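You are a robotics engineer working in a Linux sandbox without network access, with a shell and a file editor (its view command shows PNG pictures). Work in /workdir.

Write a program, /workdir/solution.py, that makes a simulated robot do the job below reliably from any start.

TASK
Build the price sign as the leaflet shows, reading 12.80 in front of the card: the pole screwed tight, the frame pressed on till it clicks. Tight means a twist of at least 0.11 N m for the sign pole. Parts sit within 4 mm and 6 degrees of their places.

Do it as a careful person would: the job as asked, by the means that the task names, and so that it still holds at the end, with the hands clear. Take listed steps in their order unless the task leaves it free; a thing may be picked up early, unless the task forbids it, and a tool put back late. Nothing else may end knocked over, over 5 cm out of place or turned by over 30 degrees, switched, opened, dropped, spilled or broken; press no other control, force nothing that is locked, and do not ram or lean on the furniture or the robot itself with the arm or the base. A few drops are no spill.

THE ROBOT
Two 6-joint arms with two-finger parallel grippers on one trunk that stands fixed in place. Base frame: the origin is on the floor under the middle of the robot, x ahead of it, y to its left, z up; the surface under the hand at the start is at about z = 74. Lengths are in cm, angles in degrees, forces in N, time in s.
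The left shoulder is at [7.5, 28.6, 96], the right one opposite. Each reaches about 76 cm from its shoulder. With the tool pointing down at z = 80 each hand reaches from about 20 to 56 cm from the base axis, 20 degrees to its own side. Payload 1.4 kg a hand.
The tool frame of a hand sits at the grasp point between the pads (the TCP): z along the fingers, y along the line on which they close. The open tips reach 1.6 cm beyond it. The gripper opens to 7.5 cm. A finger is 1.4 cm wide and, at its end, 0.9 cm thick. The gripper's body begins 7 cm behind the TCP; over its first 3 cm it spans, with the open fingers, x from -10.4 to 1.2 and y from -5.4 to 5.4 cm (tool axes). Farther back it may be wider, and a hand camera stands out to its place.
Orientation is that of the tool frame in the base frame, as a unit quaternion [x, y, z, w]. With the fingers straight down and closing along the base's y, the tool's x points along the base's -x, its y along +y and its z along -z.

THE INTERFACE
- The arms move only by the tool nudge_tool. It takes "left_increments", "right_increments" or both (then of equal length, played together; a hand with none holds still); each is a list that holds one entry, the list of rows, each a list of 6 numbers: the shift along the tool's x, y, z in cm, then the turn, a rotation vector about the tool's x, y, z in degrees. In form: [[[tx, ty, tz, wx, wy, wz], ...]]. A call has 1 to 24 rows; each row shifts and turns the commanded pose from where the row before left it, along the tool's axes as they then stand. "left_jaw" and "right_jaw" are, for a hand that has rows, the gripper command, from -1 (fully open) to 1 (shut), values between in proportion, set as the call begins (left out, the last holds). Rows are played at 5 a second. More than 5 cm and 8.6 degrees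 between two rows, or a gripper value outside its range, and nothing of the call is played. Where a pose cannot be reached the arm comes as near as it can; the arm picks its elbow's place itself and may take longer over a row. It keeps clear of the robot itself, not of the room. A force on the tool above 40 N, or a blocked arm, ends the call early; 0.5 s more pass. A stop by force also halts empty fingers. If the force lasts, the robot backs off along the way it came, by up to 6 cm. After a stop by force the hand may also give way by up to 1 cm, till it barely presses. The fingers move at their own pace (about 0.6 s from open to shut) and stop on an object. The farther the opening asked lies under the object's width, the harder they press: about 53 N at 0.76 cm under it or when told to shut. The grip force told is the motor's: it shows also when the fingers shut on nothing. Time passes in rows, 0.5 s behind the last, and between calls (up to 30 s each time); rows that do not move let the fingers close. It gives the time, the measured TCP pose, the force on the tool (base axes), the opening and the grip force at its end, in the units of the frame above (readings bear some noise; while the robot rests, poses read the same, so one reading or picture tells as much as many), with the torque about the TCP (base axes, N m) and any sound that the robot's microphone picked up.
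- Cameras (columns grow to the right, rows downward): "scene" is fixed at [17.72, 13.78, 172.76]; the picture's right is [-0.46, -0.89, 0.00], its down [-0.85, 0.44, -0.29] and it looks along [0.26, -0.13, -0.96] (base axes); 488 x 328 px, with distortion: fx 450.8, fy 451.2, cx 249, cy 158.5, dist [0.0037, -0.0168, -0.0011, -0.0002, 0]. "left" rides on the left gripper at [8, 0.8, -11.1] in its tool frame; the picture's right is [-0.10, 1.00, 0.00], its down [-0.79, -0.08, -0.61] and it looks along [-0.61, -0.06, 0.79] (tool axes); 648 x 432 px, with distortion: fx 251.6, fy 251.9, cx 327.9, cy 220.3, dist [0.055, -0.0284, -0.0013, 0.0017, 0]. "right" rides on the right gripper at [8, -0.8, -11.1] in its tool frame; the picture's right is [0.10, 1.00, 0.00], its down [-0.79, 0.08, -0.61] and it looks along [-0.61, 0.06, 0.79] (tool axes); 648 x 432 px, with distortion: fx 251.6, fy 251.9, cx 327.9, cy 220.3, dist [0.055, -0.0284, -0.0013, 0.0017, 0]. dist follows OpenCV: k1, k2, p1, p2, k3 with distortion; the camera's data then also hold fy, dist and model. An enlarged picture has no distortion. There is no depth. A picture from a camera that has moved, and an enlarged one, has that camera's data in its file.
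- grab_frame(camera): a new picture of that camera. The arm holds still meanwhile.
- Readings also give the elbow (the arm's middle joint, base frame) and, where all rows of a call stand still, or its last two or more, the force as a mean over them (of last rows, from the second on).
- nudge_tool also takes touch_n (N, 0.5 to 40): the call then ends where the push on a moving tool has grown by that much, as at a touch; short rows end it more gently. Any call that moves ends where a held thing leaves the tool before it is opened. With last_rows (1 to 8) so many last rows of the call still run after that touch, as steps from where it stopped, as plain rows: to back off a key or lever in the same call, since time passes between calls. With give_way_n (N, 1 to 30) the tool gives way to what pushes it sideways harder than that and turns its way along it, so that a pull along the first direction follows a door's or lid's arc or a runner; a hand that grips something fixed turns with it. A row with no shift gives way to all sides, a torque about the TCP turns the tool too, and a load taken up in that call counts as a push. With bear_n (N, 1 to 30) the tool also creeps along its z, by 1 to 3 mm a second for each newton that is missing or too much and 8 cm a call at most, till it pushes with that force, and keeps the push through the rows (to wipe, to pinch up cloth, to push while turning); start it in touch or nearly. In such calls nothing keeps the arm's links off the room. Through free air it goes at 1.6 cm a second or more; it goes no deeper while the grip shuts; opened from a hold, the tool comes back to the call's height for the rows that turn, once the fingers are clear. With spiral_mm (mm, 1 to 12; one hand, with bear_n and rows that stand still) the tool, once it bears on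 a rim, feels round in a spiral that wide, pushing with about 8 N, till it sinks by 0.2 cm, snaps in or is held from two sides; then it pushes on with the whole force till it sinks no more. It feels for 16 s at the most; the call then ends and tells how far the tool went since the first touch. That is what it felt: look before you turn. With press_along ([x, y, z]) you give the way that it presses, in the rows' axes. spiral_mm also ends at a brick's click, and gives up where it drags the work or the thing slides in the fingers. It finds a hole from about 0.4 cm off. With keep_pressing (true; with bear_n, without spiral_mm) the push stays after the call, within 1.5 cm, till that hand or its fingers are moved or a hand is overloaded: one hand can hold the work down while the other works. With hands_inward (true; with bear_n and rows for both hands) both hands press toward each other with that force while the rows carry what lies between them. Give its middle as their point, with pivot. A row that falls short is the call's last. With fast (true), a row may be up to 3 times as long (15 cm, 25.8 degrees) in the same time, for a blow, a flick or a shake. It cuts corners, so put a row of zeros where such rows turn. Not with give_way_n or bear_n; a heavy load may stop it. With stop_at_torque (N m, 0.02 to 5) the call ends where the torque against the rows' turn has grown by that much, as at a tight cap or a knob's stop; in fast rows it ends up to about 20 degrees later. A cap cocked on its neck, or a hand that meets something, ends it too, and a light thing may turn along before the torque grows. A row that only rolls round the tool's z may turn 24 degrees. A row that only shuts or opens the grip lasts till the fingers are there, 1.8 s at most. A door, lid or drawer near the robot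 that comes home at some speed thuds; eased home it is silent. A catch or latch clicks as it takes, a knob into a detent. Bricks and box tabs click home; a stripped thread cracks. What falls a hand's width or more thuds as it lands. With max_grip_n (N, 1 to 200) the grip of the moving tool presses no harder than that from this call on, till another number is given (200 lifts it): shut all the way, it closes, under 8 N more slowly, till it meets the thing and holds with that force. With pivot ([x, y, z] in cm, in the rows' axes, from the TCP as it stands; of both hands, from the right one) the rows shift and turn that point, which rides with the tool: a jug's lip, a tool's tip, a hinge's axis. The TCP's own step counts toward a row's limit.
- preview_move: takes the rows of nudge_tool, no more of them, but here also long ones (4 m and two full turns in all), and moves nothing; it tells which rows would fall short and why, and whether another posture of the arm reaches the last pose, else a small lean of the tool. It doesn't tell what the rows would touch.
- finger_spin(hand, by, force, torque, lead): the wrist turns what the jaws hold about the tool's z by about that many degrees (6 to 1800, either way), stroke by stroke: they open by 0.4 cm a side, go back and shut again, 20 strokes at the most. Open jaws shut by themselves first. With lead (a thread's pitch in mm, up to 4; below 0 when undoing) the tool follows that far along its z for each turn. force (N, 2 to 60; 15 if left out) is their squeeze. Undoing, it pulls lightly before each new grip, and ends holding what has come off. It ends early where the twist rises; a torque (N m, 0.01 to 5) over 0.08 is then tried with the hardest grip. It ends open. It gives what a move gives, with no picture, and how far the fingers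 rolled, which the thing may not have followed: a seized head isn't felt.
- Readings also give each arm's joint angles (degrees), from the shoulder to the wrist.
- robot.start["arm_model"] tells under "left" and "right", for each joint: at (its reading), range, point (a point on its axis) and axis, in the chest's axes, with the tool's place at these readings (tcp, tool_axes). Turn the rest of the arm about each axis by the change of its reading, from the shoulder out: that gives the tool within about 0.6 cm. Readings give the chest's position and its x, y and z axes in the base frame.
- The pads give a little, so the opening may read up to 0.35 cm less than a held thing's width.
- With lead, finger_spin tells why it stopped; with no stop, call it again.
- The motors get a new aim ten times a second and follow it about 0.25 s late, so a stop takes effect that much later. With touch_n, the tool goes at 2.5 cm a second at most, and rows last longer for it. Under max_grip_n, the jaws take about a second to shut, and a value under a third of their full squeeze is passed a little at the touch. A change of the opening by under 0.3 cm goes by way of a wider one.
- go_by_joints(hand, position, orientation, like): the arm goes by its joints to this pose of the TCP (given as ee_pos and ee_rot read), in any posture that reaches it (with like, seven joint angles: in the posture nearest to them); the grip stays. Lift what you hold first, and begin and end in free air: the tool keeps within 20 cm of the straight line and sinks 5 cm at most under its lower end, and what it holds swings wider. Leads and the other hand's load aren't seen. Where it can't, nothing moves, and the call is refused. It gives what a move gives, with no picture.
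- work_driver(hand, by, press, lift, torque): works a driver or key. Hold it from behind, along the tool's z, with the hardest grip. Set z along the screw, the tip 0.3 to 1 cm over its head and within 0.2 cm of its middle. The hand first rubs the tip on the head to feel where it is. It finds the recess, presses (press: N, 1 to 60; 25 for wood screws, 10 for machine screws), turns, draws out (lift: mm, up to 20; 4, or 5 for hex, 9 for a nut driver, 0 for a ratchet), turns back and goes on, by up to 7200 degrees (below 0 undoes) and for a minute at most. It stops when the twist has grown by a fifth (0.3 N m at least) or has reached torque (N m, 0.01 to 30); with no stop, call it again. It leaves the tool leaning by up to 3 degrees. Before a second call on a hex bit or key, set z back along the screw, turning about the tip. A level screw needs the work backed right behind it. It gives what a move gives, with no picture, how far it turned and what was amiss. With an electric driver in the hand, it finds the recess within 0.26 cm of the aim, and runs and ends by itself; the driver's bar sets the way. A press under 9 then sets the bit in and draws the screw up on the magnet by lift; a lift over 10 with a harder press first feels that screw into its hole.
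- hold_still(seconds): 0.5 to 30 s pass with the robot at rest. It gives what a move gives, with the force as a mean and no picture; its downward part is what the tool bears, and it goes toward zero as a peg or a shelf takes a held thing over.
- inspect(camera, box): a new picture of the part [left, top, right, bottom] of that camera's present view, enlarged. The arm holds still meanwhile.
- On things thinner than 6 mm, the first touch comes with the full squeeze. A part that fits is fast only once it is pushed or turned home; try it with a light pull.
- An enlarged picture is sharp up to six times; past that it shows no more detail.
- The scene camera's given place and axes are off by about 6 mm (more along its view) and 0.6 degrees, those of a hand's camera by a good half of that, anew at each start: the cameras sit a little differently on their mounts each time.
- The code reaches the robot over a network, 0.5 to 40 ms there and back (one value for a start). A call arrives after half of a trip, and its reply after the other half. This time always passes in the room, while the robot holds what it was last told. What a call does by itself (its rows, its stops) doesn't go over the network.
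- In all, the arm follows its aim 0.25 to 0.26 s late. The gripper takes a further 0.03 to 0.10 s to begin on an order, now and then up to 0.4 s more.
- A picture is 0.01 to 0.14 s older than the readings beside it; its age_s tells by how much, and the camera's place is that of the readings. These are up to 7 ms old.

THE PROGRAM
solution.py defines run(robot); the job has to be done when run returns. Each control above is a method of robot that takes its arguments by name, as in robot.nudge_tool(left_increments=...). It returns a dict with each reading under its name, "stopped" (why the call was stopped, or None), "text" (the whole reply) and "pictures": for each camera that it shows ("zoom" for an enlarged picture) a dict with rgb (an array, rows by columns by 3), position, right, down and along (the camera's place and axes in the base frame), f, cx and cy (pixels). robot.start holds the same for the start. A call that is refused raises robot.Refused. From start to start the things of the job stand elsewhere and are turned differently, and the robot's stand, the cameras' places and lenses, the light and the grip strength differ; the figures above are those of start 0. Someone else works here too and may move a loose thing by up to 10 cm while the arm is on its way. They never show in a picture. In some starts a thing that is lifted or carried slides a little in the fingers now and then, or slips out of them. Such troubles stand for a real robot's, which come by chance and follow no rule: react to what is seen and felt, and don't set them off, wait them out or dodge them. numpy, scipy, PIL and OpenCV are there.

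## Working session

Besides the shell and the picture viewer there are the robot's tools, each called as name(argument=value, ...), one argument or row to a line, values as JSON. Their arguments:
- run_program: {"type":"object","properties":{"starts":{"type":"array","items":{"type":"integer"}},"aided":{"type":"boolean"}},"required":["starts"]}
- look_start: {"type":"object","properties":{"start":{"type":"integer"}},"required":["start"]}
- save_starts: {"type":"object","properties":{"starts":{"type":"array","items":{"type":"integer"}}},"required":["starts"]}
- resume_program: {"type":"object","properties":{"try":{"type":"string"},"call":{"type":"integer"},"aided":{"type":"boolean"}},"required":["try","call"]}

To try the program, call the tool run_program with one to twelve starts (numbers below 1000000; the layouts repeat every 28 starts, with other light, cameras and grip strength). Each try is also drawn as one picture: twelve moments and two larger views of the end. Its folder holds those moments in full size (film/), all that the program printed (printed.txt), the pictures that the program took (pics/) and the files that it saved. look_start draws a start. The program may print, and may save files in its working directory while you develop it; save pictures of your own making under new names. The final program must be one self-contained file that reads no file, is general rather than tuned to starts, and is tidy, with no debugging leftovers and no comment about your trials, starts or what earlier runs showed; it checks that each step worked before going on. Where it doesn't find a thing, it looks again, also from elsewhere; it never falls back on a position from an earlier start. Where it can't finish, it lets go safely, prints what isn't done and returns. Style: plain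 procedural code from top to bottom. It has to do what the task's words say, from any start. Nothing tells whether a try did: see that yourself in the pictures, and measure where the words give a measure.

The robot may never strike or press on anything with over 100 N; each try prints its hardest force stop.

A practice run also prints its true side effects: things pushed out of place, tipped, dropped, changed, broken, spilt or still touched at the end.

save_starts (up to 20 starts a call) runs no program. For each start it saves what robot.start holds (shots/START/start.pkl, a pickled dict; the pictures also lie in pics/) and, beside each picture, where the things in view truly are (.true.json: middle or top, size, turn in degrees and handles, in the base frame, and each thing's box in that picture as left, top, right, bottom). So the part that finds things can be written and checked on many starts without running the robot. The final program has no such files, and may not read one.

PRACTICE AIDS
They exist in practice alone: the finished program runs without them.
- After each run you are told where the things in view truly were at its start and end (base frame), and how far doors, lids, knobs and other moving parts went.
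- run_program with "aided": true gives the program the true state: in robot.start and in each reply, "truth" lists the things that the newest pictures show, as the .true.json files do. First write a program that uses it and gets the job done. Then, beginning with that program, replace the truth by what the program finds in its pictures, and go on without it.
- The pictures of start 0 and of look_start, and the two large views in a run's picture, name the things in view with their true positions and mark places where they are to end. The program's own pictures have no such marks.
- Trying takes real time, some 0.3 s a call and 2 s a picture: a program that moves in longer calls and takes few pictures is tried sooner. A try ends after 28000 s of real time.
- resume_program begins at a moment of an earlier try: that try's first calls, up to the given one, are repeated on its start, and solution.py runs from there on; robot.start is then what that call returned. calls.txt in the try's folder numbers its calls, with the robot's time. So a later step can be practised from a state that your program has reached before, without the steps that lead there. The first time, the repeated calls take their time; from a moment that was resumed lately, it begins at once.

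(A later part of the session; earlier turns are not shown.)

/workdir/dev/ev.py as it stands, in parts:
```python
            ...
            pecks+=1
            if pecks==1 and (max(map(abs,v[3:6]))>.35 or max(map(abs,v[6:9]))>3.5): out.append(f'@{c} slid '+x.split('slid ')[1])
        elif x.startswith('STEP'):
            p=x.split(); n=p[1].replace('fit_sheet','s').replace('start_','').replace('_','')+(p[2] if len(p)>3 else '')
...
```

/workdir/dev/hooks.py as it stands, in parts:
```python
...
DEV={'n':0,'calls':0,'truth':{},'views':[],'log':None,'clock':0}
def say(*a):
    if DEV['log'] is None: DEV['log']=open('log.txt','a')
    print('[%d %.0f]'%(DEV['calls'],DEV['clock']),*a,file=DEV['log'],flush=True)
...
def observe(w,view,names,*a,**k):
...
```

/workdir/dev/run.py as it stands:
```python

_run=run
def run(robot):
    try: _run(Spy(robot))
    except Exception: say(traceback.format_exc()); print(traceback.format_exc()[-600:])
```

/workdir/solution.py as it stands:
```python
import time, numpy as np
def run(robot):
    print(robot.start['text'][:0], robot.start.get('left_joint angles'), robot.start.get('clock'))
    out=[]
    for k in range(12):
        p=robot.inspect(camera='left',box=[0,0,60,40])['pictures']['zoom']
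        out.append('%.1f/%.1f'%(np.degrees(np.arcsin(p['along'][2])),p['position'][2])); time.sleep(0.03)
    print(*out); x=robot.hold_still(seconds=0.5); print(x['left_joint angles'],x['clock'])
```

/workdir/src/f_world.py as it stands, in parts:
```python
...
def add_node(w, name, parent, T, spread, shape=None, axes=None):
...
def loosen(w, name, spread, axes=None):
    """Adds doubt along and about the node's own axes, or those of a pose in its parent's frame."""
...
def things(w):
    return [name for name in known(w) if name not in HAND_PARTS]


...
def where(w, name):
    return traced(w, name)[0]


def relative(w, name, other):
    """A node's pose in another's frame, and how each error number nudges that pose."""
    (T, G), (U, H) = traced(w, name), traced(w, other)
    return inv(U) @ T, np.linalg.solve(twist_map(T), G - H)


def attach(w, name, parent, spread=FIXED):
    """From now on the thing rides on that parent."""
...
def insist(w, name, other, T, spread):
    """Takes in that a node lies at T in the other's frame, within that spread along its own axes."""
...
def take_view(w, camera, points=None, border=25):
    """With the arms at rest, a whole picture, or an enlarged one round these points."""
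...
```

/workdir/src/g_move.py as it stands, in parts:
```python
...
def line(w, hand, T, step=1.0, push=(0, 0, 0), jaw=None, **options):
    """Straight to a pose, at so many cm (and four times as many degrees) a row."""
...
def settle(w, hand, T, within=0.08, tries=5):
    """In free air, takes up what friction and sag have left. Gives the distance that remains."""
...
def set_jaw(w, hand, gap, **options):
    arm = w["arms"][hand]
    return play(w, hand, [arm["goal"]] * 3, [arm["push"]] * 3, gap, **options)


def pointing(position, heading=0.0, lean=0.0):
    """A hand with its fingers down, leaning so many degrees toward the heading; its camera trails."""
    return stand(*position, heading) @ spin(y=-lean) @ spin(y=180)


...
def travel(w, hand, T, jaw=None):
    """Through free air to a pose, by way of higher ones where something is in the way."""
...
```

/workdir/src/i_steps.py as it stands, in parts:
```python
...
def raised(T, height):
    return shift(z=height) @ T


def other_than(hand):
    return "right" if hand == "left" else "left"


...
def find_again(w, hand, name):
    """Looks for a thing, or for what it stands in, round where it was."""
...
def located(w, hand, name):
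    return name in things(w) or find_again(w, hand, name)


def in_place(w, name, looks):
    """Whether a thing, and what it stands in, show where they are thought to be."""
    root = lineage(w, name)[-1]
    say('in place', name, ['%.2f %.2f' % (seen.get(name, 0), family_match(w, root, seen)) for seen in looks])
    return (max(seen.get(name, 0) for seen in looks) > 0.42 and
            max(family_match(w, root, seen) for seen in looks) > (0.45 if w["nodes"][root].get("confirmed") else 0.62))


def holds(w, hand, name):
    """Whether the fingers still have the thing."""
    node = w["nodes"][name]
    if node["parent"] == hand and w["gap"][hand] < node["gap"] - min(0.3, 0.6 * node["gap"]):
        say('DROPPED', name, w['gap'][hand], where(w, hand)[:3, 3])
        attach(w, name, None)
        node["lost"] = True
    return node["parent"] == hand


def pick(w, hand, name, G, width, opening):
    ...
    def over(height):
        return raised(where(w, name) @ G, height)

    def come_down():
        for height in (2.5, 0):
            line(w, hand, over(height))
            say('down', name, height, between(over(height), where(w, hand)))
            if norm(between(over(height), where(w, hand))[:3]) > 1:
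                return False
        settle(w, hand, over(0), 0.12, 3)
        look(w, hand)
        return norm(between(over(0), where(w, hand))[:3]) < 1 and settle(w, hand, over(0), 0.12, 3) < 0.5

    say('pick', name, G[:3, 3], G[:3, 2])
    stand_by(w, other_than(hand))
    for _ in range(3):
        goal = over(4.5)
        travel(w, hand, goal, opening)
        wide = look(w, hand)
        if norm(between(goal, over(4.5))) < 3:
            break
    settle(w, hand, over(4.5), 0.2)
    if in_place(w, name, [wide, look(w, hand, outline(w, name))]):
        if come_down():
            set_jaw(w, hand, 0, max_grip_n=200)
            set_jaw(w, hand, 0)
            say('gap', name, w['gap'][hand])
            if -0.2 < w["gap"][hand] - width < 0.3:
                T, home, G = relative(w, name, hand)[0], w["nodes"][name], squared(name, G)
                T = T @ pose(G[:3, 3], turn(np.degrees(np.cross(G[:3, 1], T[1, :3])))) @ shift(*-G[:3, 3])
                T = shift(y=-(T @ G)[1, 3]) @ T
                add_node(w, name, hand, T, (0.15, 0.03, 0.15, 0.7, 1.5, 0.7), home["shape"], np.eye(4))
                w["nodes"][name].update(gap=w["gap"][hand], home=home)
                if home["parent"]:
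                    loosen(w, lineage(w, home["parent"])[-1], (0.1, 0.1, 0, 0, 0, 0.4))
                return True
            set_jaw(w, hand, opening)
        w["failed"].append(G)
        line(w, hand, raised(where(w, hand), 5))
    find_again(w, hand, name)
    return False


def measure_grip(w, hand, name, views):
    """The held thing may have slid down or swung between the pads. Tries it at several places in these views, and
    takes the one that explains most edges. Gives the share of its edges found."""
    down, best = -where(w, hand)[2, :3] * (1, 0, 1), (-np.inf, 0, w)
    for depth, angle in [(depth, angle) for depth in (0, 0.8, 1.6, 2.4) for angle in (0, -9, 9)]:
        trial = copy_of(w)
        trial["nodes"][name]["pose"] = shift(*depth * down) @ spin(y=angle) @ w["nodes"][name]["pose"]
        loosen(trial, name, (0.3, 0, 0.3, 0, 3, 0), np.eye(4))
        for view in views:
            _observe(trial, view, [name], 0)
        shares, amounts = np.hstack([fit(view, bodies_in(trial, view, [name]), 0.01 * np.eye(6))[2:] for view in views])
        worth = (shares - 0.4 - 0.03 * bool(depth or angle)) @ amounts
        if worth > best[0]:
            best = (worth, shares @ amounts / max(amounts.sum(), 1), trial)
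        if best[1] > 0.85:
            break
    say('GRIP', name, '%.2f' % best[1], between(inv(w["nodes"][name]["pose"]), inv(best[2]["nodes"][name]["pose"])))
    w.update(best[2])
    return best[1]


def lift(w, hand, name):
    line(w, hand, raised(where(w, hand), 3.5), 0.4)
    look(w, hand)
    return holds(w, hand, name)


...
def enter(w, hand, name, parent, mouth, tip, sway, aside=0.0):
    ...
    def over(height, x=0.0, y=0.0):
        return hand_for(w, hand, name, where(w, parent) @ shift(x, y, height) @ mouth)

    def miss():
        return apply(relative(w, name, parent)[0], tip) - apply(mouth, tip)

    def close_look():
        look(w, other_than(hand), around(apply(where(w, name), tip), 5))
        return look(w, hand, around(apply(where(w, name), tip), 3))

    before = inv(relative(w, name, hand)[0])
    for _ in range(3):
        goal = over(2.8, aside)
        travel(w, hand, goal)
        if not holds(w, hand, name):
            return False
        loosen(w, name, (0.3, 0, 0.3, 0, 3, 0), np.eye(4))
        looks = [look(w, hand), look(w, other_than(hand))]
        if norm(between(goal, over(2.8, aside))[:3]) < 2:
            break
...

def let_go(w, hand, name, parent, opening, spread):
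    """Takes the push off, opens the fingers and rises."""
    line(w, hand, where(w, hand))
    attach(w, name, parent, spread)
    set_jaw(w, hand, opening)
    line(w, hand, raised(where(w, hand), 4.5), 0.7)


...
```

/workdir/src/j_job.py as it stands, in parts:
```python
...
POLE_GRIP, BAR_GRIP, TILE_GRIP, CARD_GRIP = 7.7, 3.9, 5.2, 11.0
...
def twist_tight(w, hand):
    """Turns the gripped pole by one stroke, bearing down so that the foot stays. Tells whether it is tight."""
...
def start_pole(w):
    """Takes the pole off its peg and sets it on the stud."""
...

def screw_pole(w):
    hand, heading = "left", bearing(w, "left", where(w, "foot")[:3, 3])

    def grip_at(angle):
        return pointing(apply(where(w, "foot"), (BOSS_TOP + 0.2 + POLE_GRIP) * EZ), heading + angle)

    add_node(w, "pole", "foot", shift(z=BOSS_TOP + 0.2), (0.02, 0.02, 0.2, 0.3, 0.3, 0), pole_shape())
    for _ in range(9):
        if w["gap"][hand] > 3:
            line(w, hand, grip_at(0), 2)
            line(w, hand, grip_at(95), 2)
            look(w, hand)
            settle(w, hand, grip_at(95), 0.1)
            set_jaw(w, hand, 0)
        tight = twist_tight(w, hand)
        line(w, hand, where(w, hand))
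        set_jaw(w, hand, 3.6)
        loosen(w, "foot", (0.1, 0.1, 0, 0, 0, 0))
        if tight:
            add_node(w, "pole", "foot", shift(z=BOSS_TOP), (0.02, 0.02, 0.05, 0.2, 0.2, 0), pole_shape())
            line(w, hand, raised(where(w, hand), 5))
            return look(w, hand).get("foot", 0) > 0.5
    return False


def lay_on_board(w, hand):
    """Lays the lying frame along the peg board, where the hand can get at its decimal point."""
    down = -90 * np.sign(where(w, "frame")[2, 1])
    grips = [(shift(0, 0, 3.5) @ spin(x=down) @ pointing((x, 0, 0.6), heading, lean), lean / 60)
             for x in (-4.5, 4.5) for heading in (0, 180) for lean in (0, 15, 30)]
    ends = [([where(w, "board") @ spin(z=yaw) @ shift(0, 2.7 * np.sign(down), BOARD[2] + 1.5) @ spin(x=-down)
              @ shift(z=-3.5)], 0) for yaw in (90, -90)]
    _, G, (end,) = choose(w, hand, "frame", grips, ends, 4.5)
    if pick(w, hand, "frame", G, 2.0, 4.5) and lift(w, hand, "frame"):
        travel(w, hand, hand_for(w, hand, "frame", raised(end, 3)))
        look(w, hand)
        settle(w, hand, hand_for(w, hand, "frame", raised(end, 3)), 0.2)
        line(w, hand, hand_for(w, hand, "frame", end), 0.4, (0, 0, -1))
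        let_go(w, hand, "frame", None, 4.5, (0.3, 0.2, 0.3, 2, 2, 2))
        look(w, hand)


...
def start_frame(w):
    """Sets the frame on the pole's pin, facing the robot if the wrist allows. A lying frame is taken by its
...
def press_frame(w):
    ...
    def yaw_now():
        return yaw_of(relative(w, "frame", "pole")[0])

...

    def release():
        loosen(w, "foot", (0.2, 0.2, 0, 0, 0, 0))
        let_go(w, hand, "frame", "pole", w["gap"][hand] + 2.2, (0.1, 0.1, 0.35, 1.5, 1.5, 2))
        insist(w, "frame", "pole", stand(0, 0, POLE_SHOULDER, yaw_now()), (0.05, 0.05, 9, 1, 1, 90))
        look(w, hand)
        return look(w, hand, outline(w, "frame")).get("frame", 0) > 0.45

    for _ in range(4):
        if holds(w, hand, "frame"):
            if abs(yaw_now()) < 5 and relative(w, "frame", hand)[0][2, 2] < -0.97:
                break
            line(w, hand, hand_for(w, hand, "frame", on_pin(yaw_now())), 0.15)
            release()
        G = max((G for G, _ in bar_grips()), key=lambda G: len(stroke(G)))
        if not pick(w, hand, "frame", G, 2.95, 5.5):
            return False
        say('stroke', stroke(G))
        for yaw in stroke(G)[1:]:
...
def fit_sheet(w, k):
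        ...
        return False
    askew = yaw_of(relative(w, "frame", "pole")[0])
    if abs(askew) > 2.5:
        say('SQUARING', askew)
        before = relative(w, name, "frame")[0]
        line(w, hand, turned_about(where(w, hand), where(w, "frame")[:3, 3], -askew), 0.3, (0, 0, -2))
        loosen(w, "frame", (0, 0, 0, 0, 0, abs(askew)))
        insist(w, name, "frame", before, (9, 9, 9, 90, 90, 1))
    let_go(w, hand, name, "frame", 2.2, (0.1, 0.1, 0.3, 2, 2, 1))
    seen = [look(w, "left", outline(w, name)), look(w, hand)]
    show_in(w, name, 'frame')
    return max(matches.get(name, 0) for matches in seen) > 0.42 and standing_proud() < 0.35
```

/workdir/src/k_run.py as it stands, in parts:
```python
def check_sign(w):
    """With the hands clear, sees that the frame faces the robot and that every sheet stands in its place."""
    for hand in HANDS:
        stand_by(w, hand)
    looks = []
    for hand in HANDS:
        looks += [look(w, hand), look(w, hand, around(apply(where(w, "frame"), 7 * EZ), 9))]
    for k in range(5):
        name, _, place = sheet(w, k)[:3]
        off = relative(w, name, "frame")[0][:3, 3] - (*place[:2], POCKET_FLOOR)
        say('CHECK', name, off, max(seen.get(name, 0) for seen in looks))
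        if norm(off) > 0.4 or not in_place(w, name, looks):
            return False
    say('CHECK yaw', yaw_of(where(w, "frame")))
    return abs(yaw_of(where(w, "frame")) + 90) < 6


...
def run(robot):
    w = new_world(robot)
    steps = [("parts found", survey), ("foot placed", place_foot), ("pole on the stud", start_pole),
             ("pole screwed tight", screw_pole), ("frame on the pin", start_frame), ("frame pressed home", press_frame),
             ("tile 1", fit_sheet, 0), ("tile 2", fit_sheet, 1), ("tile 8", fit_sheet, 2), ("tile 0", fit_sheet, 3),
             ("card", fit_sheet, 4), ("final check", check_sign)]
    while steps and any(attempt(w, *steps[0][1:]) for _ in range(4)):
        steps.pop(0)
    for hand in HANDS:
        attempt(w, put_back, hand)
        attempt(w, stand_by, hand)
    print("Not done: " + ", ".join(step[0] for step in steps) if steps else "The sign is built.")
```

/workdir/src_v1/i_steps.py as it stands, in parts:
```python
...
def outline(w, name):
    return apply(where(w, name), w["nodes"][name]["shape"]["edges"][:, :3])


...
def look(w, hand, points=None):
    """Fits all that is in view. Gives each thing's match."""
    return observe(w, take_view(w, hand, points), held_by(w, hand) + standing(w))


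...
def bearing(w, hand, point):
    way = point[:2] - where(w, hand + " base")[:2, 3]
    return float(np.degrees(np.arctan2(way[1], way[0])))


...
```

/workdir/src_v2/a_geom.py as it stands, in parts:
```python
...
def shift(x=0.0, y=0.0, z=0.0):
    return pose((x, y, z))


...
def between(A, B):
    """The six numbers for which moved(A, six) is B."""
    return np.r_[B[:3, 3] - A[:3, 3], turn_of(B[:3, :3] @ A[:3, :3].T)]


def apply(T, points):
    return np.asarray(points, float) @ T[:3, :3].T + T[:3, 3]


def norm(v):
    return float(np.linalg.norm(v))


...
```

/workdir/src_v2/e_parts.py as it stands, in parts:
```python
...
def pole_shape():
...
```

```bash
cd /workdir; python3 - <<'E'
p='src/i_steps.py'; s=open(p).read()
s=s.replace('''def measure_grip(w, hand, name, views):
    """The held thing may have slid down or swung between the pads. Tries it at several places in these views, and
    takes the one that explains most edges. Gives the share of its edges found."""
    down, best = -where(w, hand)[2, :3] * (1, 0, 1), (-np.inf, 0, w)
    for depth, angle in [(depth, angle) for depth in (0, 0.8, 1.6, 2.4) for angle in (0, -9, 9)]:
''','''def measure_grip(w, hand, name):
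    """The held thing may have slid down or swung between the pads. Tries it at several places in the views of both
    hands, and takes the one that explains most edges. Gives the matches of all things in these views."""
    points = np.vstack([outline(w, name), outline(w, name) - 3 * EZ])
    views = [take_view(w, camera, points) for camera in (hand, other_than(hand))]
    looks = [observe(w, view, [other for other in things(w) if other != name]) for view in views]
    down, best = -where(w, hand)[2, :3] * (1, 0, 1), (-np.inf, 0, w)
    for depth, angle in [(depth, angle) for depth in (0, 0.8, 1.6, 2.4, 3.2) for angle in (0, -9, 9)]:
''')
s=s.replace('''    w.update(best[2])
    return best[1]
''','''    w.update(best[2])
    return looks
''')
s=s.replace('''    line(w, hand, raised(where(w, hand), 3.5), 0.4)
    look(w, hand)
    return holds(w, hand, name)
''','''    line(w, hand, raised(where(w, hand), 5), 0.45)
    look(w, hand)
    return holds(w, hand, name)
''')
s=s.replace('''            if norm(between(over(height), where(w, hand))[:3]) > 1:
                return False
''','''            if settle(w, hand, over(height), 0.6, 1) > 0.9:
                return False
''')
a=s.index('    before = inv(relative(w, name, hand)[0])\n'); b=s.index('def let_go(')
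s=s[:a]+'''    for _ in range(3):
        goal = over(3.5, aside)
        travel(w, hand, goal)
        if not holds(w, hand, name):
            return False
        looks = [look(w, hand), look(w, other_than(hand))]
        if norm(between(goal, over(3.5, aside))[:3]) < 2:
            break
    settle(w, hand, over(3.5, aside), 0.25)
    if not in_place(w, parent, looks + measure_grip(w, hand, name)):
        find_again(w, other_than(hand), parent)
        return False
    for attempt in range(6):
        x, y = 0.06 * attempt ** 0.5 * np.array([np.cos(2.4 * attempt), np.sin(2.4 * attempt)])
        line(w, hand, over(1.2, aside), 0.5)
        line(w, hand, over(0.45, x, y), 0.5)
        settle(w, hand, over(0.45, x, y), 0.12)
        close_look()
        settle(w, hand, over(0.3, x, y), 0.06)
        say('above', name, miss())
        line(w, hand, over(-0.7, x, y), 0.15, (0, 0, -1.5))
        say('touch', miss())
        for angle in np.radians(np.arange(90, 451, 60)):
            if miss()[2] > -0.35:
                line(w, hand, over(-0.5, sway[0] * np.cos(angle), sway[1] * np.sin(angle)), 0.15, (0, 0, -1))
        close_look()
        say('seen', miss())
        if holds(w, hand, name) and miss()[2] < -0.3 and (np.abs(miss()[:2]) < (0.4 + aside, 0.4)).all():
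            return True
        line(w, hand, raised(where(w, hand), 1.5 - miss()[2]), 0.4)
        if not holds(w, hand, name):
            return False
        measure_grip(w, hand, name)
    return False


'''+s[b:]
s=s.replace('''    node = w["nodes"][name]
    if node["parent"] == hand and w["gap"][hand] < node["gap"] - min(0.3, 0.6 * node["gap"]):
        say('DROPPED', name, w['gap'][hand], where(w, hand)[:3, 3])
        attach(w, name, None)
        node["lost"] = True
    return node["parent"] == hand
''','''    node = w["nodes"][name]
    if node["parent"] == hand and w["gap"][hand] < node["gap"] - min(0.3, 0.6 * node["gap"]):
        lose(w, name)
    return node["parent"] == hand
''')
s=s.replace('''def holds(w''','''def lose(w, name):
    say('DROPPED', name, w['gap'], where(w, name)[:3, 3])
    attach(w, name, None)
    w["nodes"][name]["lost"] = True


def holds(w''')
open(p,'w').write(s)

p='src/j_job.py'; s=open(p).read()
a=s.index('def screw_pole('); b=s.index('def lay_on_board(')
s=s[:a]+'''def screw_pole(w):
    """Screws the pole down, stroke by stroke, till it is tight."""
    hand = "left"

    def grip_at(angle):
        centre = apply(where(w, "foot"), (BOSS_TOP + 0.2 + POLE_GRIP) * EZ)
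        return pointing(centre, bearing(w, hand, centre) + angle)

    if w["nodes"]["pole"]["parent"] == "foot":
        if not located(w, hand, "foot"):
            return False
        travel(w, hand, raised(grip_at(0), 5), 3.6)
        look(w, hand)
    elif not start_pole(w):
        return False
    add_node(w, "pole", "foot", shift(z=BOSS_TOP + 0.2), (0.02, 0.02, 0.2, 0.3, 0.3, 0), pole_shape())
    for _ in range(9):
        if w["gap"][hand] > 3:
            line(w, hand, grip_at(0), 2)
            line(w, hand, grip_at(95), 2)
            look(w, hand)
            settle(w, hand, grip_at(95), 0.1)
            set_jaw(w, hand, 0)
        gripped = w["gap"][hand] > 0.5
        tight = gripped and twist_tight(w, hand)
        line(w, hand, where(w, hand))
        set_jaw(w, hand, 3.6)
        loosen(w, "foot", (0.1, 0.1, 0, 0, 0, 0))
        if tight or not gripped:
            break
    line(w, hand, raised(where(w, hand), 5))
    if not gripped:
        lose(w, "pole")
    if not tight:
        return False
    add_node(w, "pole", "foot", shift(z=BOSS_TOP), (0.02, 0.02, 0.05, 0.2, 0.2, 0), pole_shape())
    return in_place(w, "pole", [look(w, hand), look(w, "right", outline(w, "pole"))]) or find_again(w, hand, "pole")


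'''+s[b:]
s=s.replace('''    for _ in range(4):
        if holds(w, hand, "frame"):
            if abs(yaw_now())''','''    if not (located(w, hand, "foot") if w["nodes"]["frame"]["parent"] == "pole" else start_frame(w)):
        return False
    for _ in range(4):
        if holds(w, hand, "frame"):
            if abs(yaw_now())''')
s=s.replace('''            release()
        G = max''','''            if not release():
                return False
        G = max''')
s=s.replace('''        look(w, hand)
        return look(w, hand, outline(w, "frame")).get("frame", 0) > 0.45
''','''        if not in_place(w, "frame", [look(w, hand), look(w, hand, outline(w, "frame")), look(w, "right")]):
            lose(w, "frame")
        return "frame" in things(w)
''')
s=s.replace('''    let_go(w, hand, name, "frame", 2.2, (0.1, 0.1, 0.3, 2, 2, 1))
''','''    let_go(w, hand, name, "frame", 2.2, (0.1, 0.1, 0.3, 2, 2, 1))
    insist(w, name, "frame", shift(*place[:2], POCKET_FLOOR), (0.1, 0.05, 9, 90, 90, 90))
''')
open(p,'w').write(s)

p='src/k_run.py'; s=open(p).read()
s=s.replace("if norm(off) > 0.4 or not","if off[2] > 0.4 or norm(off[:2]) > 0.6 or not")
a=s.index('    steps = ['); b=s.index('    while steps')
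s=s[:a]+'''    steps = [("finding the parts", survey), ("foot", place_foot), ("pole", screw_pole), ("frame", press_frame),
             ("tile 1", fit_sheet, 0), ("tile 2", fit_sheet, 1), ("tile 8", fit_sheet, 2), ("tile 0", fit_sheet, 3),
             ("card", fit_sheet, 4), ("final check", check_sign)]
'''+s[b:]
s=s.replace("for _ in range(4)):","for _ in range(5)):")
open(p,'w').write(s)

s=open('dev/ev.py').read()
s=s.replace('''            if pecks==1 and (max(map(abs,v[3:6]))>.35 or max(map(abs,v[6:9]))>3.5): out.append(f'@{c} slid '+x.split('slid ')[1])
''','''        elif x.startswith('GRIP'):
            if max(map(abs,v[1:4]))>.35 or max(map(abs,v[4:7]))>3.5 or v[0]<.6: out.append(f'@{c} grip {x.split(" 0.")[0][5:]} {v[0]} '+' '.join('%.1f'%a for a in v[1:]))
        elif x.startswith('TRUE') and (max(map(abs,v[:3]))>.45): out.append(f'@{c} '+x)
''')
open('dev/ev.py','w').write(s)
E
cat >> dev/hooks.py <<'E'
TN={'pole':('sign pole',5.25),'frame':('number frame',3.05),'card':('rice wine card',6),'tile 6':('number one tile',3.1),'tile 3':('number two tile',3.1),'tile 0':('number eight tile',3.1),'tile 4':('number zero tile',3.1)}
_measure_grip=measure_grip
def measure_grip(w,hand,name):
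    before=apply(where(w,name),TN[name][1]*EZ); r=_measure_grip(w,hand,name); t=DEV['truth']
    if TN[name][0] in t and 'sign foot' in t:
        ref=np.array(t['sign foot']['centre'])-apply(where(w,'foot'),1.6*EZ)
        say('TRUE',name.replace(' ',''),np.array(t[TN[name][0]]['centre'])-ref-apply(where(w,name),TN[name][1]*EZ),'was',np.array(t[TN[name][0]]['centre'])-ref-before,t[TN[name][0]]['tilt'])
    return r
E
dev/build.sh dev/hooks.py dev/run.py; python3 - <<'E'
import json
d=json.load(open('/workdir/shots/3/pics/000_scene.true.json')); print(d['things'][0])
E
```

```text
1749 solution.py
{'name': 'number one tile', 'centre': [42.5, -18.4, 77.6], 'size': [3.4, 0.6, 6.2], 'yaw': -120.0, 'tilt': 0, 'foot_top_z': [74.5, 80.7], 'box': [284, 106, 294, 119]}
```

run_program(
  starts=[42,46,47,48,50,51,52,53,54,55],
  aided=true,
)

```text
start 42: the program ran to its end; ended at 687 s after 546 calls; force stops 0; side effects: none; picture: runs/031_start42/film.png
truly, at the start (base frame, cm): number one tile middle [44.1, -19.0, 77.6], turned -100.0 degrees; number two tile middle [36.6, -20.3, 77.6], turned -100.0 degrees; number eight tile middle [39.3, -4.9, 77.6], turned -100.0 degrees; number zero tile middle [45.9, -8.7, 77.6], turned -100.0 degrees; rice wine card middle [52.9, -13.9, 80.5], turned -89.0 degrees; sign pole middle [35.7, 34.8, 80.4], turned -98.0 degrees; number frame middle [51.2, 31.0, 77.0], turned 57.0 degrees; display hook middle [34.4, -45.5, 78.7], turned -90.0 degrees; display hook middle [34.4, -50.9, 78.7], turned -90.0 degrees; display hook middle [34.4, -40.1, 78.7], turned -90.0 degrees; hook holder middle [36.4, -45.5, 76.8], turned -90.0 degrees; chalk box middle [32.6, -63.5, 79.3], turned -95.0 degrees;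 sign foot middle [43.1, 10.5, 75.6], turned -90.0 degrees; number three tile middle [38.4, -10.1, 77.6], turned -100.0 degrees; peg board middle [40.6, 34.1, 75.2], turned -98.0 degrees; paper clip box middle [33.6, -72.5, 78.4], turned -87.0 degrees
truly, at the end (base frame, cm): number one tile middle [42.2, 17.0, 91.1], turned -89.0 degrees; number two tile middle [42.3, 13.2, 91.1], turned -89.0 degrees; number eight tile middle [42.3, 7.9, 91.1], turned -90.0 degrees; number zero tile middle [42.3, 4.0, 91.1], turned -90.0 degrees; rice wine card middle [43.8, 10.5, 94.0], turned -90.0 degrees; sign pole middle [43.0, 10.6, 81.3], turned -38.0 degrees; number frame middle [43.0, 10.6, 88.1], turned -89.0 degrees; number five tile middle [37.5, -15.2, 77.6], turned -100.0 degrees; number three tile middle [38.4, -10.1, 77.6], turned -100.0 degrees; number nine tile middle [45.0, -13.9, 77.6], turned -100.0 degrees; peg board middle [40.3, 34.2, 75.2], turned -98.0 degrees; display hook middle [34.4, -40.1, 78.7], turned -90.0 degrees; tile holder middle [41.5, -13.2, 75.0], turned -100.0 degrees; display hook middle [34.4, -45.5, 78.7], turned -90.0 degrees; card holder middle [52.9, -13.9, 75.2], turned -89.0 degrees; hook holder middle [36.4, -45.5, 76.8], turned -90.0 degrees
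The sign is built.

start 46: the program ran to its end; ended at 843 s after 639 calls; force stops 1, the hardest at 40 N; side effects: none; picture: runs/031_start46/film.png
truly, at the start (base frame, cm): number one tile middle [48.4, -10.0, 77.6], turned -91.0 degrees; number two tile middle [41.1, -12.4, 77.6], turned -91.0 degrees; number eight tile middle [41.5, 3.2, 77.6], turned -91.0 degrees; number zero tile middle [48.6, 0.4, 77.6], turned -91.0 degrees; rice wine card middle [61.1, -11.7, 80.5], turned -108.0 degrees; sign pole middle [51.2, 36.8, 80.4], turned -119.0 degrees; number frame middle [59.5, 32.1, 78.2], turned -119.0 degrees; display hook middle [44.4, -45.9, 78.7], turned -90.0 degrees; display hook middle [44.4, -40.5, 78.7], turned -90.0 degrees; display hook middle [44.4, -35.1, 78.7], turned -90.0 degrees; chalk box middle [42.6, -58.5, 79.3], turned -95.0 degrees; hook holder middle [46.4, -40.5, 76.8], turned -90.0 degrees; paper clip box middle [43.6, -67.5, 78.4], turned -87.0 degrees; folded t-shirt middle [39.0, 77.0, 77.1], turned -89.0 degrees; folded t-shirt middle [40.0, 77.4, 75.0], turned -91.0 degrees; crayon box middle [44.1, -76.5, 79.7], turned -84.0 degrees
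truly, at the end (base frame, cm): number one tile middle [35.7, 26.3, 91.1], turned -90.0 degrees; number two tile middle [35.7, 22.5, 91.1], turned -91.0 degrees; number eight tile middle [35.7, 17.2, 91.1], turned -90.0 degrees; number zero tile middle [35.7, 13.3, 91.1], turned -90.0 degrees; rice wine card middle [37.3, 19.8, 94.0], turned -90.0 degrees; sign pole middle [36.4, 19.9, 81.3], turned -138.0 degrees; number frame middle [36.4, 19.9, 88.1], turned -90.0 degrees; number five tile middle [41.3, -7.3, 77.6], turned -91.0 degrees; number three tile middle [41.4, -2.1, 77.6], turned -91.0 degrees; number nine tile middle [48.6, -4.8, 77.6], turned -91.0 degrees; tile holder middle [45.0, -4.8, 75.0], turned -91.0 degrees; folded t-shirt middle [39.0, 77.0, 77.1], turned -89.0 degrees; display hook middle [44.4, -35.1, 78.7], turned -90.0 degrees; folded t-shirt middle [40.0, 77.4, 75.0], turned -91.0 degrees; display hook middle [44.4, -40.5, 78.7], turned -90.0 degrees; card holder middle [61.2, -11.7, 75.2], turned -108.0 degrees
The sign is built.

start 47: the program ran to its end; ended at 630 s after 490 calls; force stops 0; side effects: none; picture: runs/031_start47/film.png
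truly, at the start (base frame, cm): number one tile middle [37.1, -22.3, 77.6], turned -78.0 degrees; number two tile middle [30.6, -26.4, 77.6], turned -78.0 degrees; number eight tile middle [27.4, -11.1, 77.6], turned -78.0 degrees; number zero tile middle [35.0, -12.2, 77.6], turned -78.0 degrees; rice wine card middle [50.1, -8.4, 80.5], turned -89.0 degrees; sign pole middle [30.3, 25.4, 80.4], turned -95.0 degrees; number frame middle [45.7, 26.1, 77.0], turned -26.0 degrees; number three tile middle [28.4, -16.2, 77.6], turned -78.0 degrees; number five tile middle [29.5, -21.3, 77.6], turned -78.0 degrees; number nine tile middle [36.0, -17.2, 77.6], turned -78.0 degrees; tile holder middle [32.5, -18.0, 75.0], turned -78.0 degrees; sign foot middle [38.1, 5.5, 75.6], turned -90.0 degrees; peg board middle [35.3, 25.0, 75.2], turned -95.0 degrees; card holder middle [50.2, -8.4, 75.2], turned -89.0 degrees; display hook middle [29.4, -45.1, 78.7], turned -90.0 degrees; display hook middle [29.4, -50.5, 78.7], turned -90.0 degrees
truly, at the end (base frame, cm): number one tile middle [37.4, 12.1, 91.1], turned -91.0 degrees; number two tile middle [37.4, 8.2, 91.1], turned -91.0 degrees; number eight tile middle [37.4, 3.0, 91.1], turned -90.0 degrees; number zero tile middle [37.3, -1.0, 91.1], turned -91.0 degrees; rice wine card middle [39.2, 5.5, 94.0], turned -91.0 degrees; sign pole middle [38.1, 5.6, 81.3], turned -26.0 degrees; number frame middle [38.1, 5.6, 88.1], turned -90.0 degrees; number five tile middle [29.5, -21.3, 77.6], turned -78.0 degrees; number three tile middle [28.4, -16.2, 77.6], turned -78.0 degrees; number nine tile middle [36.0, -17.2, 77.6], turned -78.0 degrees; tile holder middle [32.5, -18.0, 75.0], turned -78.0 degrees; display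 hook middle [29.4, -45.1, 78.7], turned -90.0 degrees; peg board middle [35.3, 25.0, 75.2], turned -95.0 degrees; display hook middle [29.4, -50.5, 78.7], turned -90.0 degrees; hook holder middle [31.4, -50.5, 76.8], turned -90.0 degrees; display hook middle [29.4, -55.9, 78.7], turned -90.0 degrees
The sign is built.

start 48: the program ran to its end; ended at 685 s after 521 calls; force stops 0; side effects: none; picture: runs/031_start48/film.png
truly, at the start (base frame, cm): number one tile middle [47.9, -23.9, 77.6], turned -84.0 degrees; number two tile middle [41.0, -27.2, 77.6], turned -84.0 degrees; number eight tile middle [39.4, -11.7, 77.6], turned -84.0 degrees; number zero tile middle [46.8, -13.5, 77.6], turned -84.0 degrees; rice wine card middle [54.3, -12.7, 80.5], turned -91.0 degrees; sign pole middle [44.0, 27.0, 80.4], turned -122.0 degrees; number frame middle [52.1, 22.0, 78.2], turned -122.0 degrees; display hook middle [39.4, -50.5, 78.7], turned -90.0 degrees; display hook middle [39.4, -45.1, 78.7], turned -90.0 degrees; display hook middle [39.4, -55.9, 78.7], turned -90.0 degrees; hook holder middle [41.4, -50.5, 76.8], turned -90.0 degrees; chalk box middle [37.6, -68.5, 79.3], turned -95.0 degrees; sign foot middle [48.1, 5.5, 75.6], turned -90.0 degrees; number five tile middle [40.5, -22.1, 77.6], turned -84.0 degrees; peg board middle [48.3, 24.4, 75.2], turned -122.0 degrees; number three tile middle [39.9, -16.9, 77.6], turned -84.0 degrees
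truly, at the end (base frame, cm): number one tile middle [40.2, 11.9, 91.1], turned -90.0 degrees; number two tile middle [40.2, 8.1, 91.1], turned -90.0 degrees; number eight tile middle [40.2, 2.8, 91.1], turned -90.0 degrees; number zero tile middle [40.3, -1.1, 91.1], turned -90.0 degrees; rice wine card middle [41.8, 5.4, 94.0], turned -90.0 degrees; sign pole middle [40.9, 5.5, 81.3], turned -57.0 degrees; number frame middle [40.9, 5.5, 88.1], turned -90.0 degrees; number five tile middle [40.3, -22.1, 77.6], turned -84.0 degrees; number three tile middle [39.7, -16.9, 77.6], turned -84.0 degrees; number nine tile middle [47.2, -18.7, 77.6], turned -84.0 degrees; tile holder middle [43.6, -19.1, 75.0], turned -84.0 degrees; display hook middle [39.4, -45.1, 78.7], turned -90.0 degrees; peg board middle [48.2, 24.4, 75.2], turned -122.0 degrees; display hook middle [39.4, -50.5, 78.7], turned -90.0 degrees; hook holder middle [41.4, -50.5, 76.8], turned -90.0 degrees; folded t-shirt middle [34.0, 67.0, 77.1], turned -89.0 degrees
The sign is built.

start 50: the program ran to its end; ended at 685 s after 526 calls; force stops 0; side effects: none; picture: runs/031_start50/film.png
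truly, at the start (base frame, cm): number one tile middle [35.1, -28.7, 77.6], turned -103.0 degrees; number two tile middle [27.5, -29.6, 77.6], turned -103.0 degrees; number eight tile middle [31.0, -14.4, 77.6], turned -103.0 degrees; number zero tile middle [37.4, -18.5, 77.6], turned -103.0 degrees; rice wine card middle [46.8, -21.9, 80.5], turned -106.0 degrees; sign pole middle [33.4, 18.2, 80.4], turned -100.0 degrees; number frame middle [47.5, 14.4, 76.5], turned 115.0 degrees; number nine tile middle [36.2, -23.6, 77.6], turned -103.0 degrees; number three tile middle [29.8, -19.5, 77.6], turned -103.0 degrees; number five tile middle [28.6, -24.5, 77.6], turned -103.0 degrees; sign foot middle [38.1, 0.5, 75.6], turned -90.0 degrees; tile holder middle [32.7, -22.8, 75.0], turned -103.0 degrees; peg board middle [38.4, 17.3, 75.2], turned -100.0 degrees; card holder middle [46.9, -21.9, 75.2], turned -106.0 degrees; display hook middle [29.4, -50.1, 78.7], turned -90.0 degrees; display hook middle [29.4, -55.5, 78.7], turned -90.0 degrees
truly, at the end (base frame, cm): number one tile middle [33.8, 9.1, 91.1], turned -89.0 degrees; number two tile middle [33.9, 5.2, 91.1], turned -89.0 degrees; number eight tile middle [34.0, 0.0, 91.1], turned -89.0 degrees; number zero tile middle [34.1, -4.0, 91.1], turned -89.0 degrees; rice wine card middle [35.6, 2.6, 94.0], turned -89.0 degrees; sign pole middle [34.7, 2.6, 81.3], turned -25.0 degrees; number frame middle [34.7, 2.6, 88.1], turned -89.0 degrees; number five tile middle [28.6, -24.6, 77.6], turned -103.0 degrees; number nine tile middle [36.2, -23.6, 77.6], turned -103.0 degrees; number three tile middle [29.8, -19.5, 77.6], turned -103.0 degrees; tile holder middle [32.7, -22.8, 75.0], turned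 -103.0 degrees; display hook middle [29.4, -50.1, 78.7], turned -90.0 degrees; card holder middle [46.9, -21.9, 75.2], turned -106.0 degrees; peg board middle [38.4, 17.3, 75.2], turned -100.0 degrees; display hook middle [29.4, -55.5, 78.7], turned -90.0 degrees; hook holder middle [31.4, -55.5, 76.8], turned -90.0 degrees
The sign is built.

start 51: the program ran to its end; ended at 715 s after 533 calls; force stops 0; side effects: none; picture: runs/031_start51/film.png
truly, at the start (base frame, cm): number one tile middle [45.8, -21.8, 77.6], turned -113.0 degrees; number two tile middle [38.1, -21.4, 77.6], turned -113.0 degrees; number eight tile middle [44.2, -7.0, 77.6], turned -113.0 degrees; number zero tile middle [49.8, -12.2, 77.6], turned -113.0 degrees; rice wine card middle [57.5, -22.2, 80.5], turned -89.0 degrees; sign pole middle [44.5, 22.9, 80.4], turned -69.0 degrees; number frame middle [53.3, 26.3, 78.2], turned -69.0 degrees; number five tile middle [40.2, -16.6, 77.6], turned -113.0 degrees; number three tile middle [42.2, -11.8, 77.6], turned -113.0 degrees; number nine tile middle [47.8, -17.0, 77.6], turned -113.0 degrees; tile holder middle [44.5, -15.6, 75.0], turned -113.0 degrees; sign foot middle [48.1, 5.5, 75.6], turned -90.0 degrees; peg board middle [49.1, 24.7, 75.2], turned -69.0 degrees; display hook middle [39.4, -45.1, 78.7], turned -90.0 degrees; card holder middle [57.6, -22.2, 75.2], turned -89.0 degrees; display hook middle [39.4, -50.5, 78.7], turned -90.0 degrees
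truly, at the end (base frame, cm): number one tile middle [40.5, 15.7, 91.1], turned -90.0 degrees; number two tile middle [40.4, 11.9, 91.1], turned -91.0 degrees; number eight tile middle [40.4, 6.7, 91.1], turned -91.0 degrees; number zero tile middle [40.4, 2.8, 91.1], turned -91.0 degrees; rice wine card middle [41.8, 9.2, 94.0], turned -90.0 degrees; sign pole middle [41.1, 9.3, 81.3], turned 6.0 degrees; number frame middle [41.1, 9.3, 88.1], turned -90.0 degrees; number five tile middle [40.1, -16.6, 77.6], turned -113.0 degrees; number three tile middle [42.1, -11.8, 77.6], turned -113.0 degrees; number nine tile middle [47.7, -17.0, 77.6], turned -113.0 degrees; tile holder middle [44.4, -15.6, 75.0], turned -113.0 degrees; display hook middle [39.4, -45.1, 78.7], turned -90.0 degrees; folded t-shirt middle [34.0, 67.0, 77.1], turned -89.0 degrees; peg board middle [49.1, 24.7, 75.2], turned -69.0 degrees; folded t-shirt middle [35.0, 67.4, 75.0], turned -91.0 degrees; card holder middle [58.1, -22.3, 75.2], turned -102.0 degrees
The sign is built.

start 52: the program ran to its end; ended at 640 s after 512 calls; force stops 0; side effects: none; picture: runs/031_start52/film.png
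truly, at the start (base frame, cm): number one tile middle [31.5, -21.1, 77.6], turned -85.0 degrees; number two tile middle [24.5, -24.2, 77.6], turned -85.0 degrees; number eight tile middle [23.2, -8.7, 77.6], turned -85.0 degrees; number zero tile middle [30.6, -10.7, 77.6], turned -85.0 degrees; rice wine card middle [41.6, -16.5, 80.5], turned -97.0 degrees; sign pole middle [21.8, 24.0, 80.4], turned -88.0 degrees; number frame middle [33.6, 25.8, 78.2], turned -52.0 degrees; number nine tile middle [31.0, -15.9, 77.6], turned -85.0 degrees; number five tile middle [24.1, -19.1, 77.6], turned -85.0 degrees; number three tile middle [23.6, -13.9, 77.6], turned -85.0 degrees; sign foot middle [33.1, 5.5, 75.6], turned -90.0 degrees; tile holder middle [27.4, -16.2, 75.0], turned -85.0 degrees; peg board middle [26.8, 24.2, 75.2], turned -88.0 degrees; card holder middle [41.7, -16.5, 75.2], turned -97.0 degrees; leaflet middle [59.7, 12.8, 87.3], turned -96.0 degrees; display hook middle [24.4, -45.1, 78.7], turned -90.0 degrees
truly, at the end (base frame, cm): number one tile middle [32.3, 12.0, 91.1], turned -89.0 degrees; number two tile middle [32.3, 8.2, 91.1], turned -89.0 degrees; number eight tile middle [32.4, 2.9, 91.1], turned -89.0 degrees; number zero tile middle [32.5, -1.0, 91.1], turned -89.0 degrees; rice wine card middle [33.6, 5.5, 94.0], turned -89.0 degrees; sign pole middle [33.1, 5.5, 81.3], turned -102.0 degrees; number frame middle [33.1, 5.5, 88.1], turned -89.0 degrees; number five tile middle [24.0, -19.1, 77.6], turned -85.0 degrees; number nine tile middle [31.0, -15.9, 77.6], turned -85.0 degrees; number three tile middle [23.6, -13.9, 77.6], turned -85.0 degrees; tile holder middle [27.4, -16.2, 75.0], turned -85.0 degrees; display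 hook middle [24.4, -45.1, 78.7], turned -90.0 degrees; card holder middle [41.6, -16.5, 75.2], turned -97.0 degrees; peg board middle [26.7, 24.3, 75.2], turned -88.0 degrees; display hook middle [24.4, -50.5, 78.7], turned -90.0 degrees; hook holder middle [26.4, -50.5, 76.8], turned -90.0 degrees
The sign is built.

start 53: the program ran to its end; ended at 788 s after 629 calls; force stops 0; side effects: none; picture: runs/031_start53/film.png
truly, at the start (base frame, cm): number one tile middle [33.6, -25.7, 77.6], turned -86.0 degrees; number two tile middle [26.6, -28.9, 77.6], turned -86.0 degrees; number eight tile middle [25.4, -13.3, 77.6], turned -86.0 degrees; number zero tile middle [32.8, -15.4, 77.6], turned -86.0 degrees; rice wine card middle [48.3, -20.5, 80.5], turned -88.0 degrees; sign pole middle [29.8, 24.1, 80.4], turned -96.0 degrees; number frame middle [49.3, 21.7, 75.5], turned -101.0 degrees; number nine tile middle [33.2, -20.6, 77.6], turned -86.0 degrees; number five tile middle [26.2, -23.7, 77.6], turned -86.0 degrees; number three tile middle [25.8, -18.5, 77.6], turned -86.0 degrees; tile holder middle [29.6, -20.8, 75.0], turned -86.0 degrees; sign foot middle [38.1, 0.5, 75.6], turned -90.0 degrees; peg board middle [34.8, 23.6, 75.2], turned -96.0 degrees; card holder middle [48.4, -20.5, 75.2], turned -88.0 degrees; display hook middle [29.4, -50.1, 78.7], turned -90.0 degrees; display hook middle [29.4, -55.5, 78.7], turned -90.0 degrees
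truly, at the end (base frame, cm): number one tile middle [37.3, 7.1, 91.1], turned -90.0 degrees; number two tile middle [37.3, 3.2, 91.1], turned -90.0 degrees; number eight tile middle [37.3, -2.0, 91.1], turned -91.0 degrees; number zero tile middle [37.3, -6.0, 91.1], turned -90.0 degrees; rice wine card middle [38.9, 0.5, 94.0], turned -91.0 degrees; sign pole middle [38.0, 0.6, 81.3], turned -89.0 degrees; number frame middle [38.0, 0.6, 88.1], turned -90.0 degrees; number five tile middle [26.2, -23.7, 77.6], turned -86.0 degrees; number nine tile middle [33.2, -20.5, 77.6], turned -86.0 degrees; number three tile middle [25.8, -18.5, 77.6], turned -86.0 degrees; peg board middle [34.9, 24.4, 75.2], turned -93.0 degrees; tile holder middle [29.6, -20.8, 75.0], turned -86.0 degrees; display hook middle [29.4, -50.1, 78.7], turned -90.0 degrees; display hook middle [29.4, -55.5, 78.7], turned -90.0 degrees; card holder middle [48.4, -20.5, 75.2], turned -88.0 degrees; hook holder middle [31.4, -55.5, 76.8], turned -90.0 degrees
The sign is built.

start 54: the program ran to its end; ended at 647 s after 331 calls; force stops 0; side effects: none; picture: runs/031_start54/film.png
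truly, at the start (base frame, cm): number one tile middle [51.9, -35.5, 77.6], turned -88.0 degrees; number two tile middle [44.8, -38.3, 77.6], turned -88.0 degrees; number eight tile middle [44.2, -22.8, 77.6], turned -88.0 degrees; number zero tile middle [51.5, -25.1, 77.6], turned -88.0 degrees; rice wine card middle [60.5, -22.4, 80.5], turned -87.0 degrees; sign pole middle [50.4, 13.6, 80.4], turned -88.0 degrees; number frame middle [59.9, 14.0, 78.2], turned -88.0 degrees; folded t-shirt middle [34.0, 57.0, 77.1], turned -89.0 degrees; folded t-shirt middle [35.0, 57.4, 75.0], turned -91.0 degrees; display hook middle [39.4, -55.1, 78.7], turned -90.0 degrees; display hook middle [39.4, -60.5, 78.7], turned -90.0 degrees; hook holder middle [41.4, -60.5, 76.8], turned -90.0 degrees; display hook middle [39.4, -65.9, 78.7], turned -90.0 degrees; number five tile middle [44.6, -33.1, 77.6], turned -88.0 degrees; number three tile middle [44.4, -28.0, 77.6], turned -88.0 degrees; chalk box middle [37.6, -78.5, 79.3], turned -95.0 degrees
truly, at the end (base frame, cm): number one tile middle [51.9, -35.5, 77.6], turned -88.0 degrees; number two tile middle [44.8, -38.3, 77.6], turned -88.0 degrees; number eight tile middle [44.2, -22.8, 77.6], turned -88.0 degrees; number zero tile middle [51.5, -25.1, 77.6], turned -88.0 degrees; rice wine card middle [60.5, -22.4, 80.5], turned -87.0 degrees; sign pole middle [34.3, 3.2, 81.3], turned -105.0 degrees; number frame middle [61.7, 18.1, 78.2], turned -112.0 degrees; number three tile middle [44.4, -28.0, 77.6], turned -88.0 degrees; number five tile middle [44.6, -33.1, 77.6], turned -88.0 degrees; tile holder middle [48.1, -30.4, 75.0], turned -88.0 degrees; number nine tile middle [51.7, -30.3, 77.6], turned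 -88.0 degrees; folded t-shirt middle [34.0, 57.0, 77.1], turned -89.0 degrees; folded t-shirt middle [35.0, 57.4, 75.0], turned -91.0 degrees; card holder middle [60.6, -22.4, 75.2], turned -87.0 degrees; hook holder middle [41.4, -60.5, 76.8], turned -90.0 degrees; peg board middle [57.3, 17.9, 75.2], turned -87.0 degrees
Not done: frame, tile 1, tile 2, tile 8, tile 0, card, final check

start 55: the program ran to its end; ended at 703 s after 528 calls; force stops 0; side effects: none; picture: runs/031_start55/film.png
truly, at the start (base frame, cm): number one tile middle [41.6, -14.8, 77.6], turned -92.0 degrees; number two tile middle [34.3, -17.2, 77.6], turned -92.0 degrees; number eight tile middle [34.8, -1.6, 77.6], turned -92.0 degrees; number zero tile middle [41.9, -4.4, 77.6], turned -92.0 degrees; rice wine card middle [55.1, -15.7, 80.5], turned -96.0 degrees; sign pole middle [46.2, 33.2, 80.4], turned -121.0 degrees; number frame middle [53.6, 26.7, 78.2], turned 29.0 degrees; number three tile middle [34.6, -6.8, 77.6], turned -92.0 degrees; sign foot middle [48.1, 10.5, 75.6], turned -90.0 degrees; display hook middle [39.4, -45.5, 78.7], turned -90.0 degrees; display hook middle [39.4, -40.1, 78.7], turned -90.0 degrees; display hook middle [39.4, -50.9, 78.7], turned -90.0 degrees; number nine tile middle [41.7, -9.6, 77.6], turned -92.0 degrees; number five tile middle [34.5, -12.0, 77.6], turned -92.0 degrees; hook holder middle [41.4, -45.5, 76.8], turned -90.0 degrees; tile holder middle [38.1, -9.5, 75.0], turned -92.0 degrees
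truly, at the end (base frame, cm): number one tile middle [44.2, 17.0, 91.1], turned -89.0 degrees; number two tile middle [44.3, 13.1, 91.1], turned -89.0 degrees; number eight tile middle [44.4, 7.9, 91.1], turned -89.0 degrees; number zero tile middle [44.5, 4.0, 91.1], turned -90.0 degrees; rice wine card middle [45.6, 10.5, 94.0], turned -89.0 degrees; sign pole middle [45.1, 10.5, 81.3], turned -58.0 degrees; number frame middle [45.1, 10.5, 88.1], turned -89.0 degrees; number five tile middle [34.4, -12.0, 77.6], turned -92.0 degrees; number three tile middle [34.5, -6.8, 77.6], turned -92.0 degrees; number nine tile middle [41.7, -9.6, 77.6], turned -92.0 degrees; tile holder middle [38.1, -9.5, 75.0], turned -92.0 degrees; display hook middle [39.4, -40.1, 78.7], turned -90.0 degrees; display hook middle [39.4, -45.5, 78.7], turned -90.0 degrees; peg board middle [50.5, 30.7, 75.2], turned -121.0 degrees; card holder middle [55.0, -15.7, 75.2], turned -96.0 degrees; hook holder middle [41.4, -45.5, 76.8], turned -90.0 degrees
The sign is built.
```

```bash
cd /workdir; cp solution.py dev/sol031.py; python3 dev/ev.py 031 | sed 's/\([ =\[-]\)0\./\1./g' | cut -c1-700; grep -h TRUE runs/031_*/log.txt | tr -d '[]' | awk '{n=$4; sub(/[0-9]/,"",n); c[n]++; e=sqrt($5^2+$6^2+$7^2); s[n]+=e; if(e>m[n])m[n]=e} END{for(k in c) print k,c[k],s[k]/c[k],m[k]}'
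```

```text
42 | tw .47; @177 DROPPED frame {'left': .5, 'right': 7.5} [50.49 30.36 77.97]; @177 pressframe:FAIL; @177 FIND AGAIN frame frame; @487 grip card .74 .2 .0 .3 -.0 3.7 -.1; @487 TRUE card [-.08 -.02 -.47] was [-.13 -.09 -1.19] 0; @510 s4:FAIL; @518 grip card .74 .1 -.0 .4 .0 -.0 -.0
46 | spot -16 4; tw .39; @200 nudge_tool {} | STOP stopped in row 2 (left hand): the force on the to; @203 refit board .63 1.4 -.3 .0 -.0 -.0 -.3; @203 FIND AGAIN frame frame; @207 refit board .66 -1.1 .3 -.0 -.0 .0 1.4; @217 pressframe:FAIL; @227 FIND AGAIN frame frame; @240 pressframe:FAIL; @466 s1 x2
47 | tw .64
48 | spot -8 0; tw .39
50 | spot -4 2; tw .33
51 | spot -8 4; tw .33; @375 s1 x2
52 | tw .32; @179 screwpole x2
53 | tw .42; @181 refit board .72 .0 .8 -.0 .0 .0 3.3; @181 pressframe:FAIL; @196 FIND AGAIN frame frame; @222 pressframe:FAIL; @388 s0 x2; @623 s4 x2
54 | spot -14 8; tw .49; @199 nudge_tool {} | STOP stopped in row 4 (left hand): the arm was blocked; @205 FIND AGAIN frame frame; @219 pressframe:FAIL; @221 nudge_tool {} | STOP stopped in row 5 (left hand): the arm was blocked; @225 nudge_tool {} | STOP stopped in row 3 (left hand): the arm was blocked; @231 nudge_tool {} | STOP stopped in row 21 (left hand): the arm was blocke; @233 FIND AGAIN frame frame; @246 pressframe:FAIL; @248 nudge_tool {} | STOP stopped in row 5 (left hand): the arm was blocked; @252 nudge_tool {} | STOP stopped in row 3 (left hand): the arm was blocked; @257 refit frame .82 -.8 .1 -.1 .0 .1 .2; @259 nudge_tool {} | STOP stopped in row 3 (left hand): the arm was b
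55 | spot -4 0; tw .43; @205 refit board .73 -.7 -.1 -.0 -.0 .0 -.3; @211 refit board .73 .8 -.2 .0 -.0 .0 .3
pole 11 0.0780234 0.130767
card 11 0.169582 0.477179
frame 9 0.0924162 0.173781
tile 39 0.152809 0.301662
```

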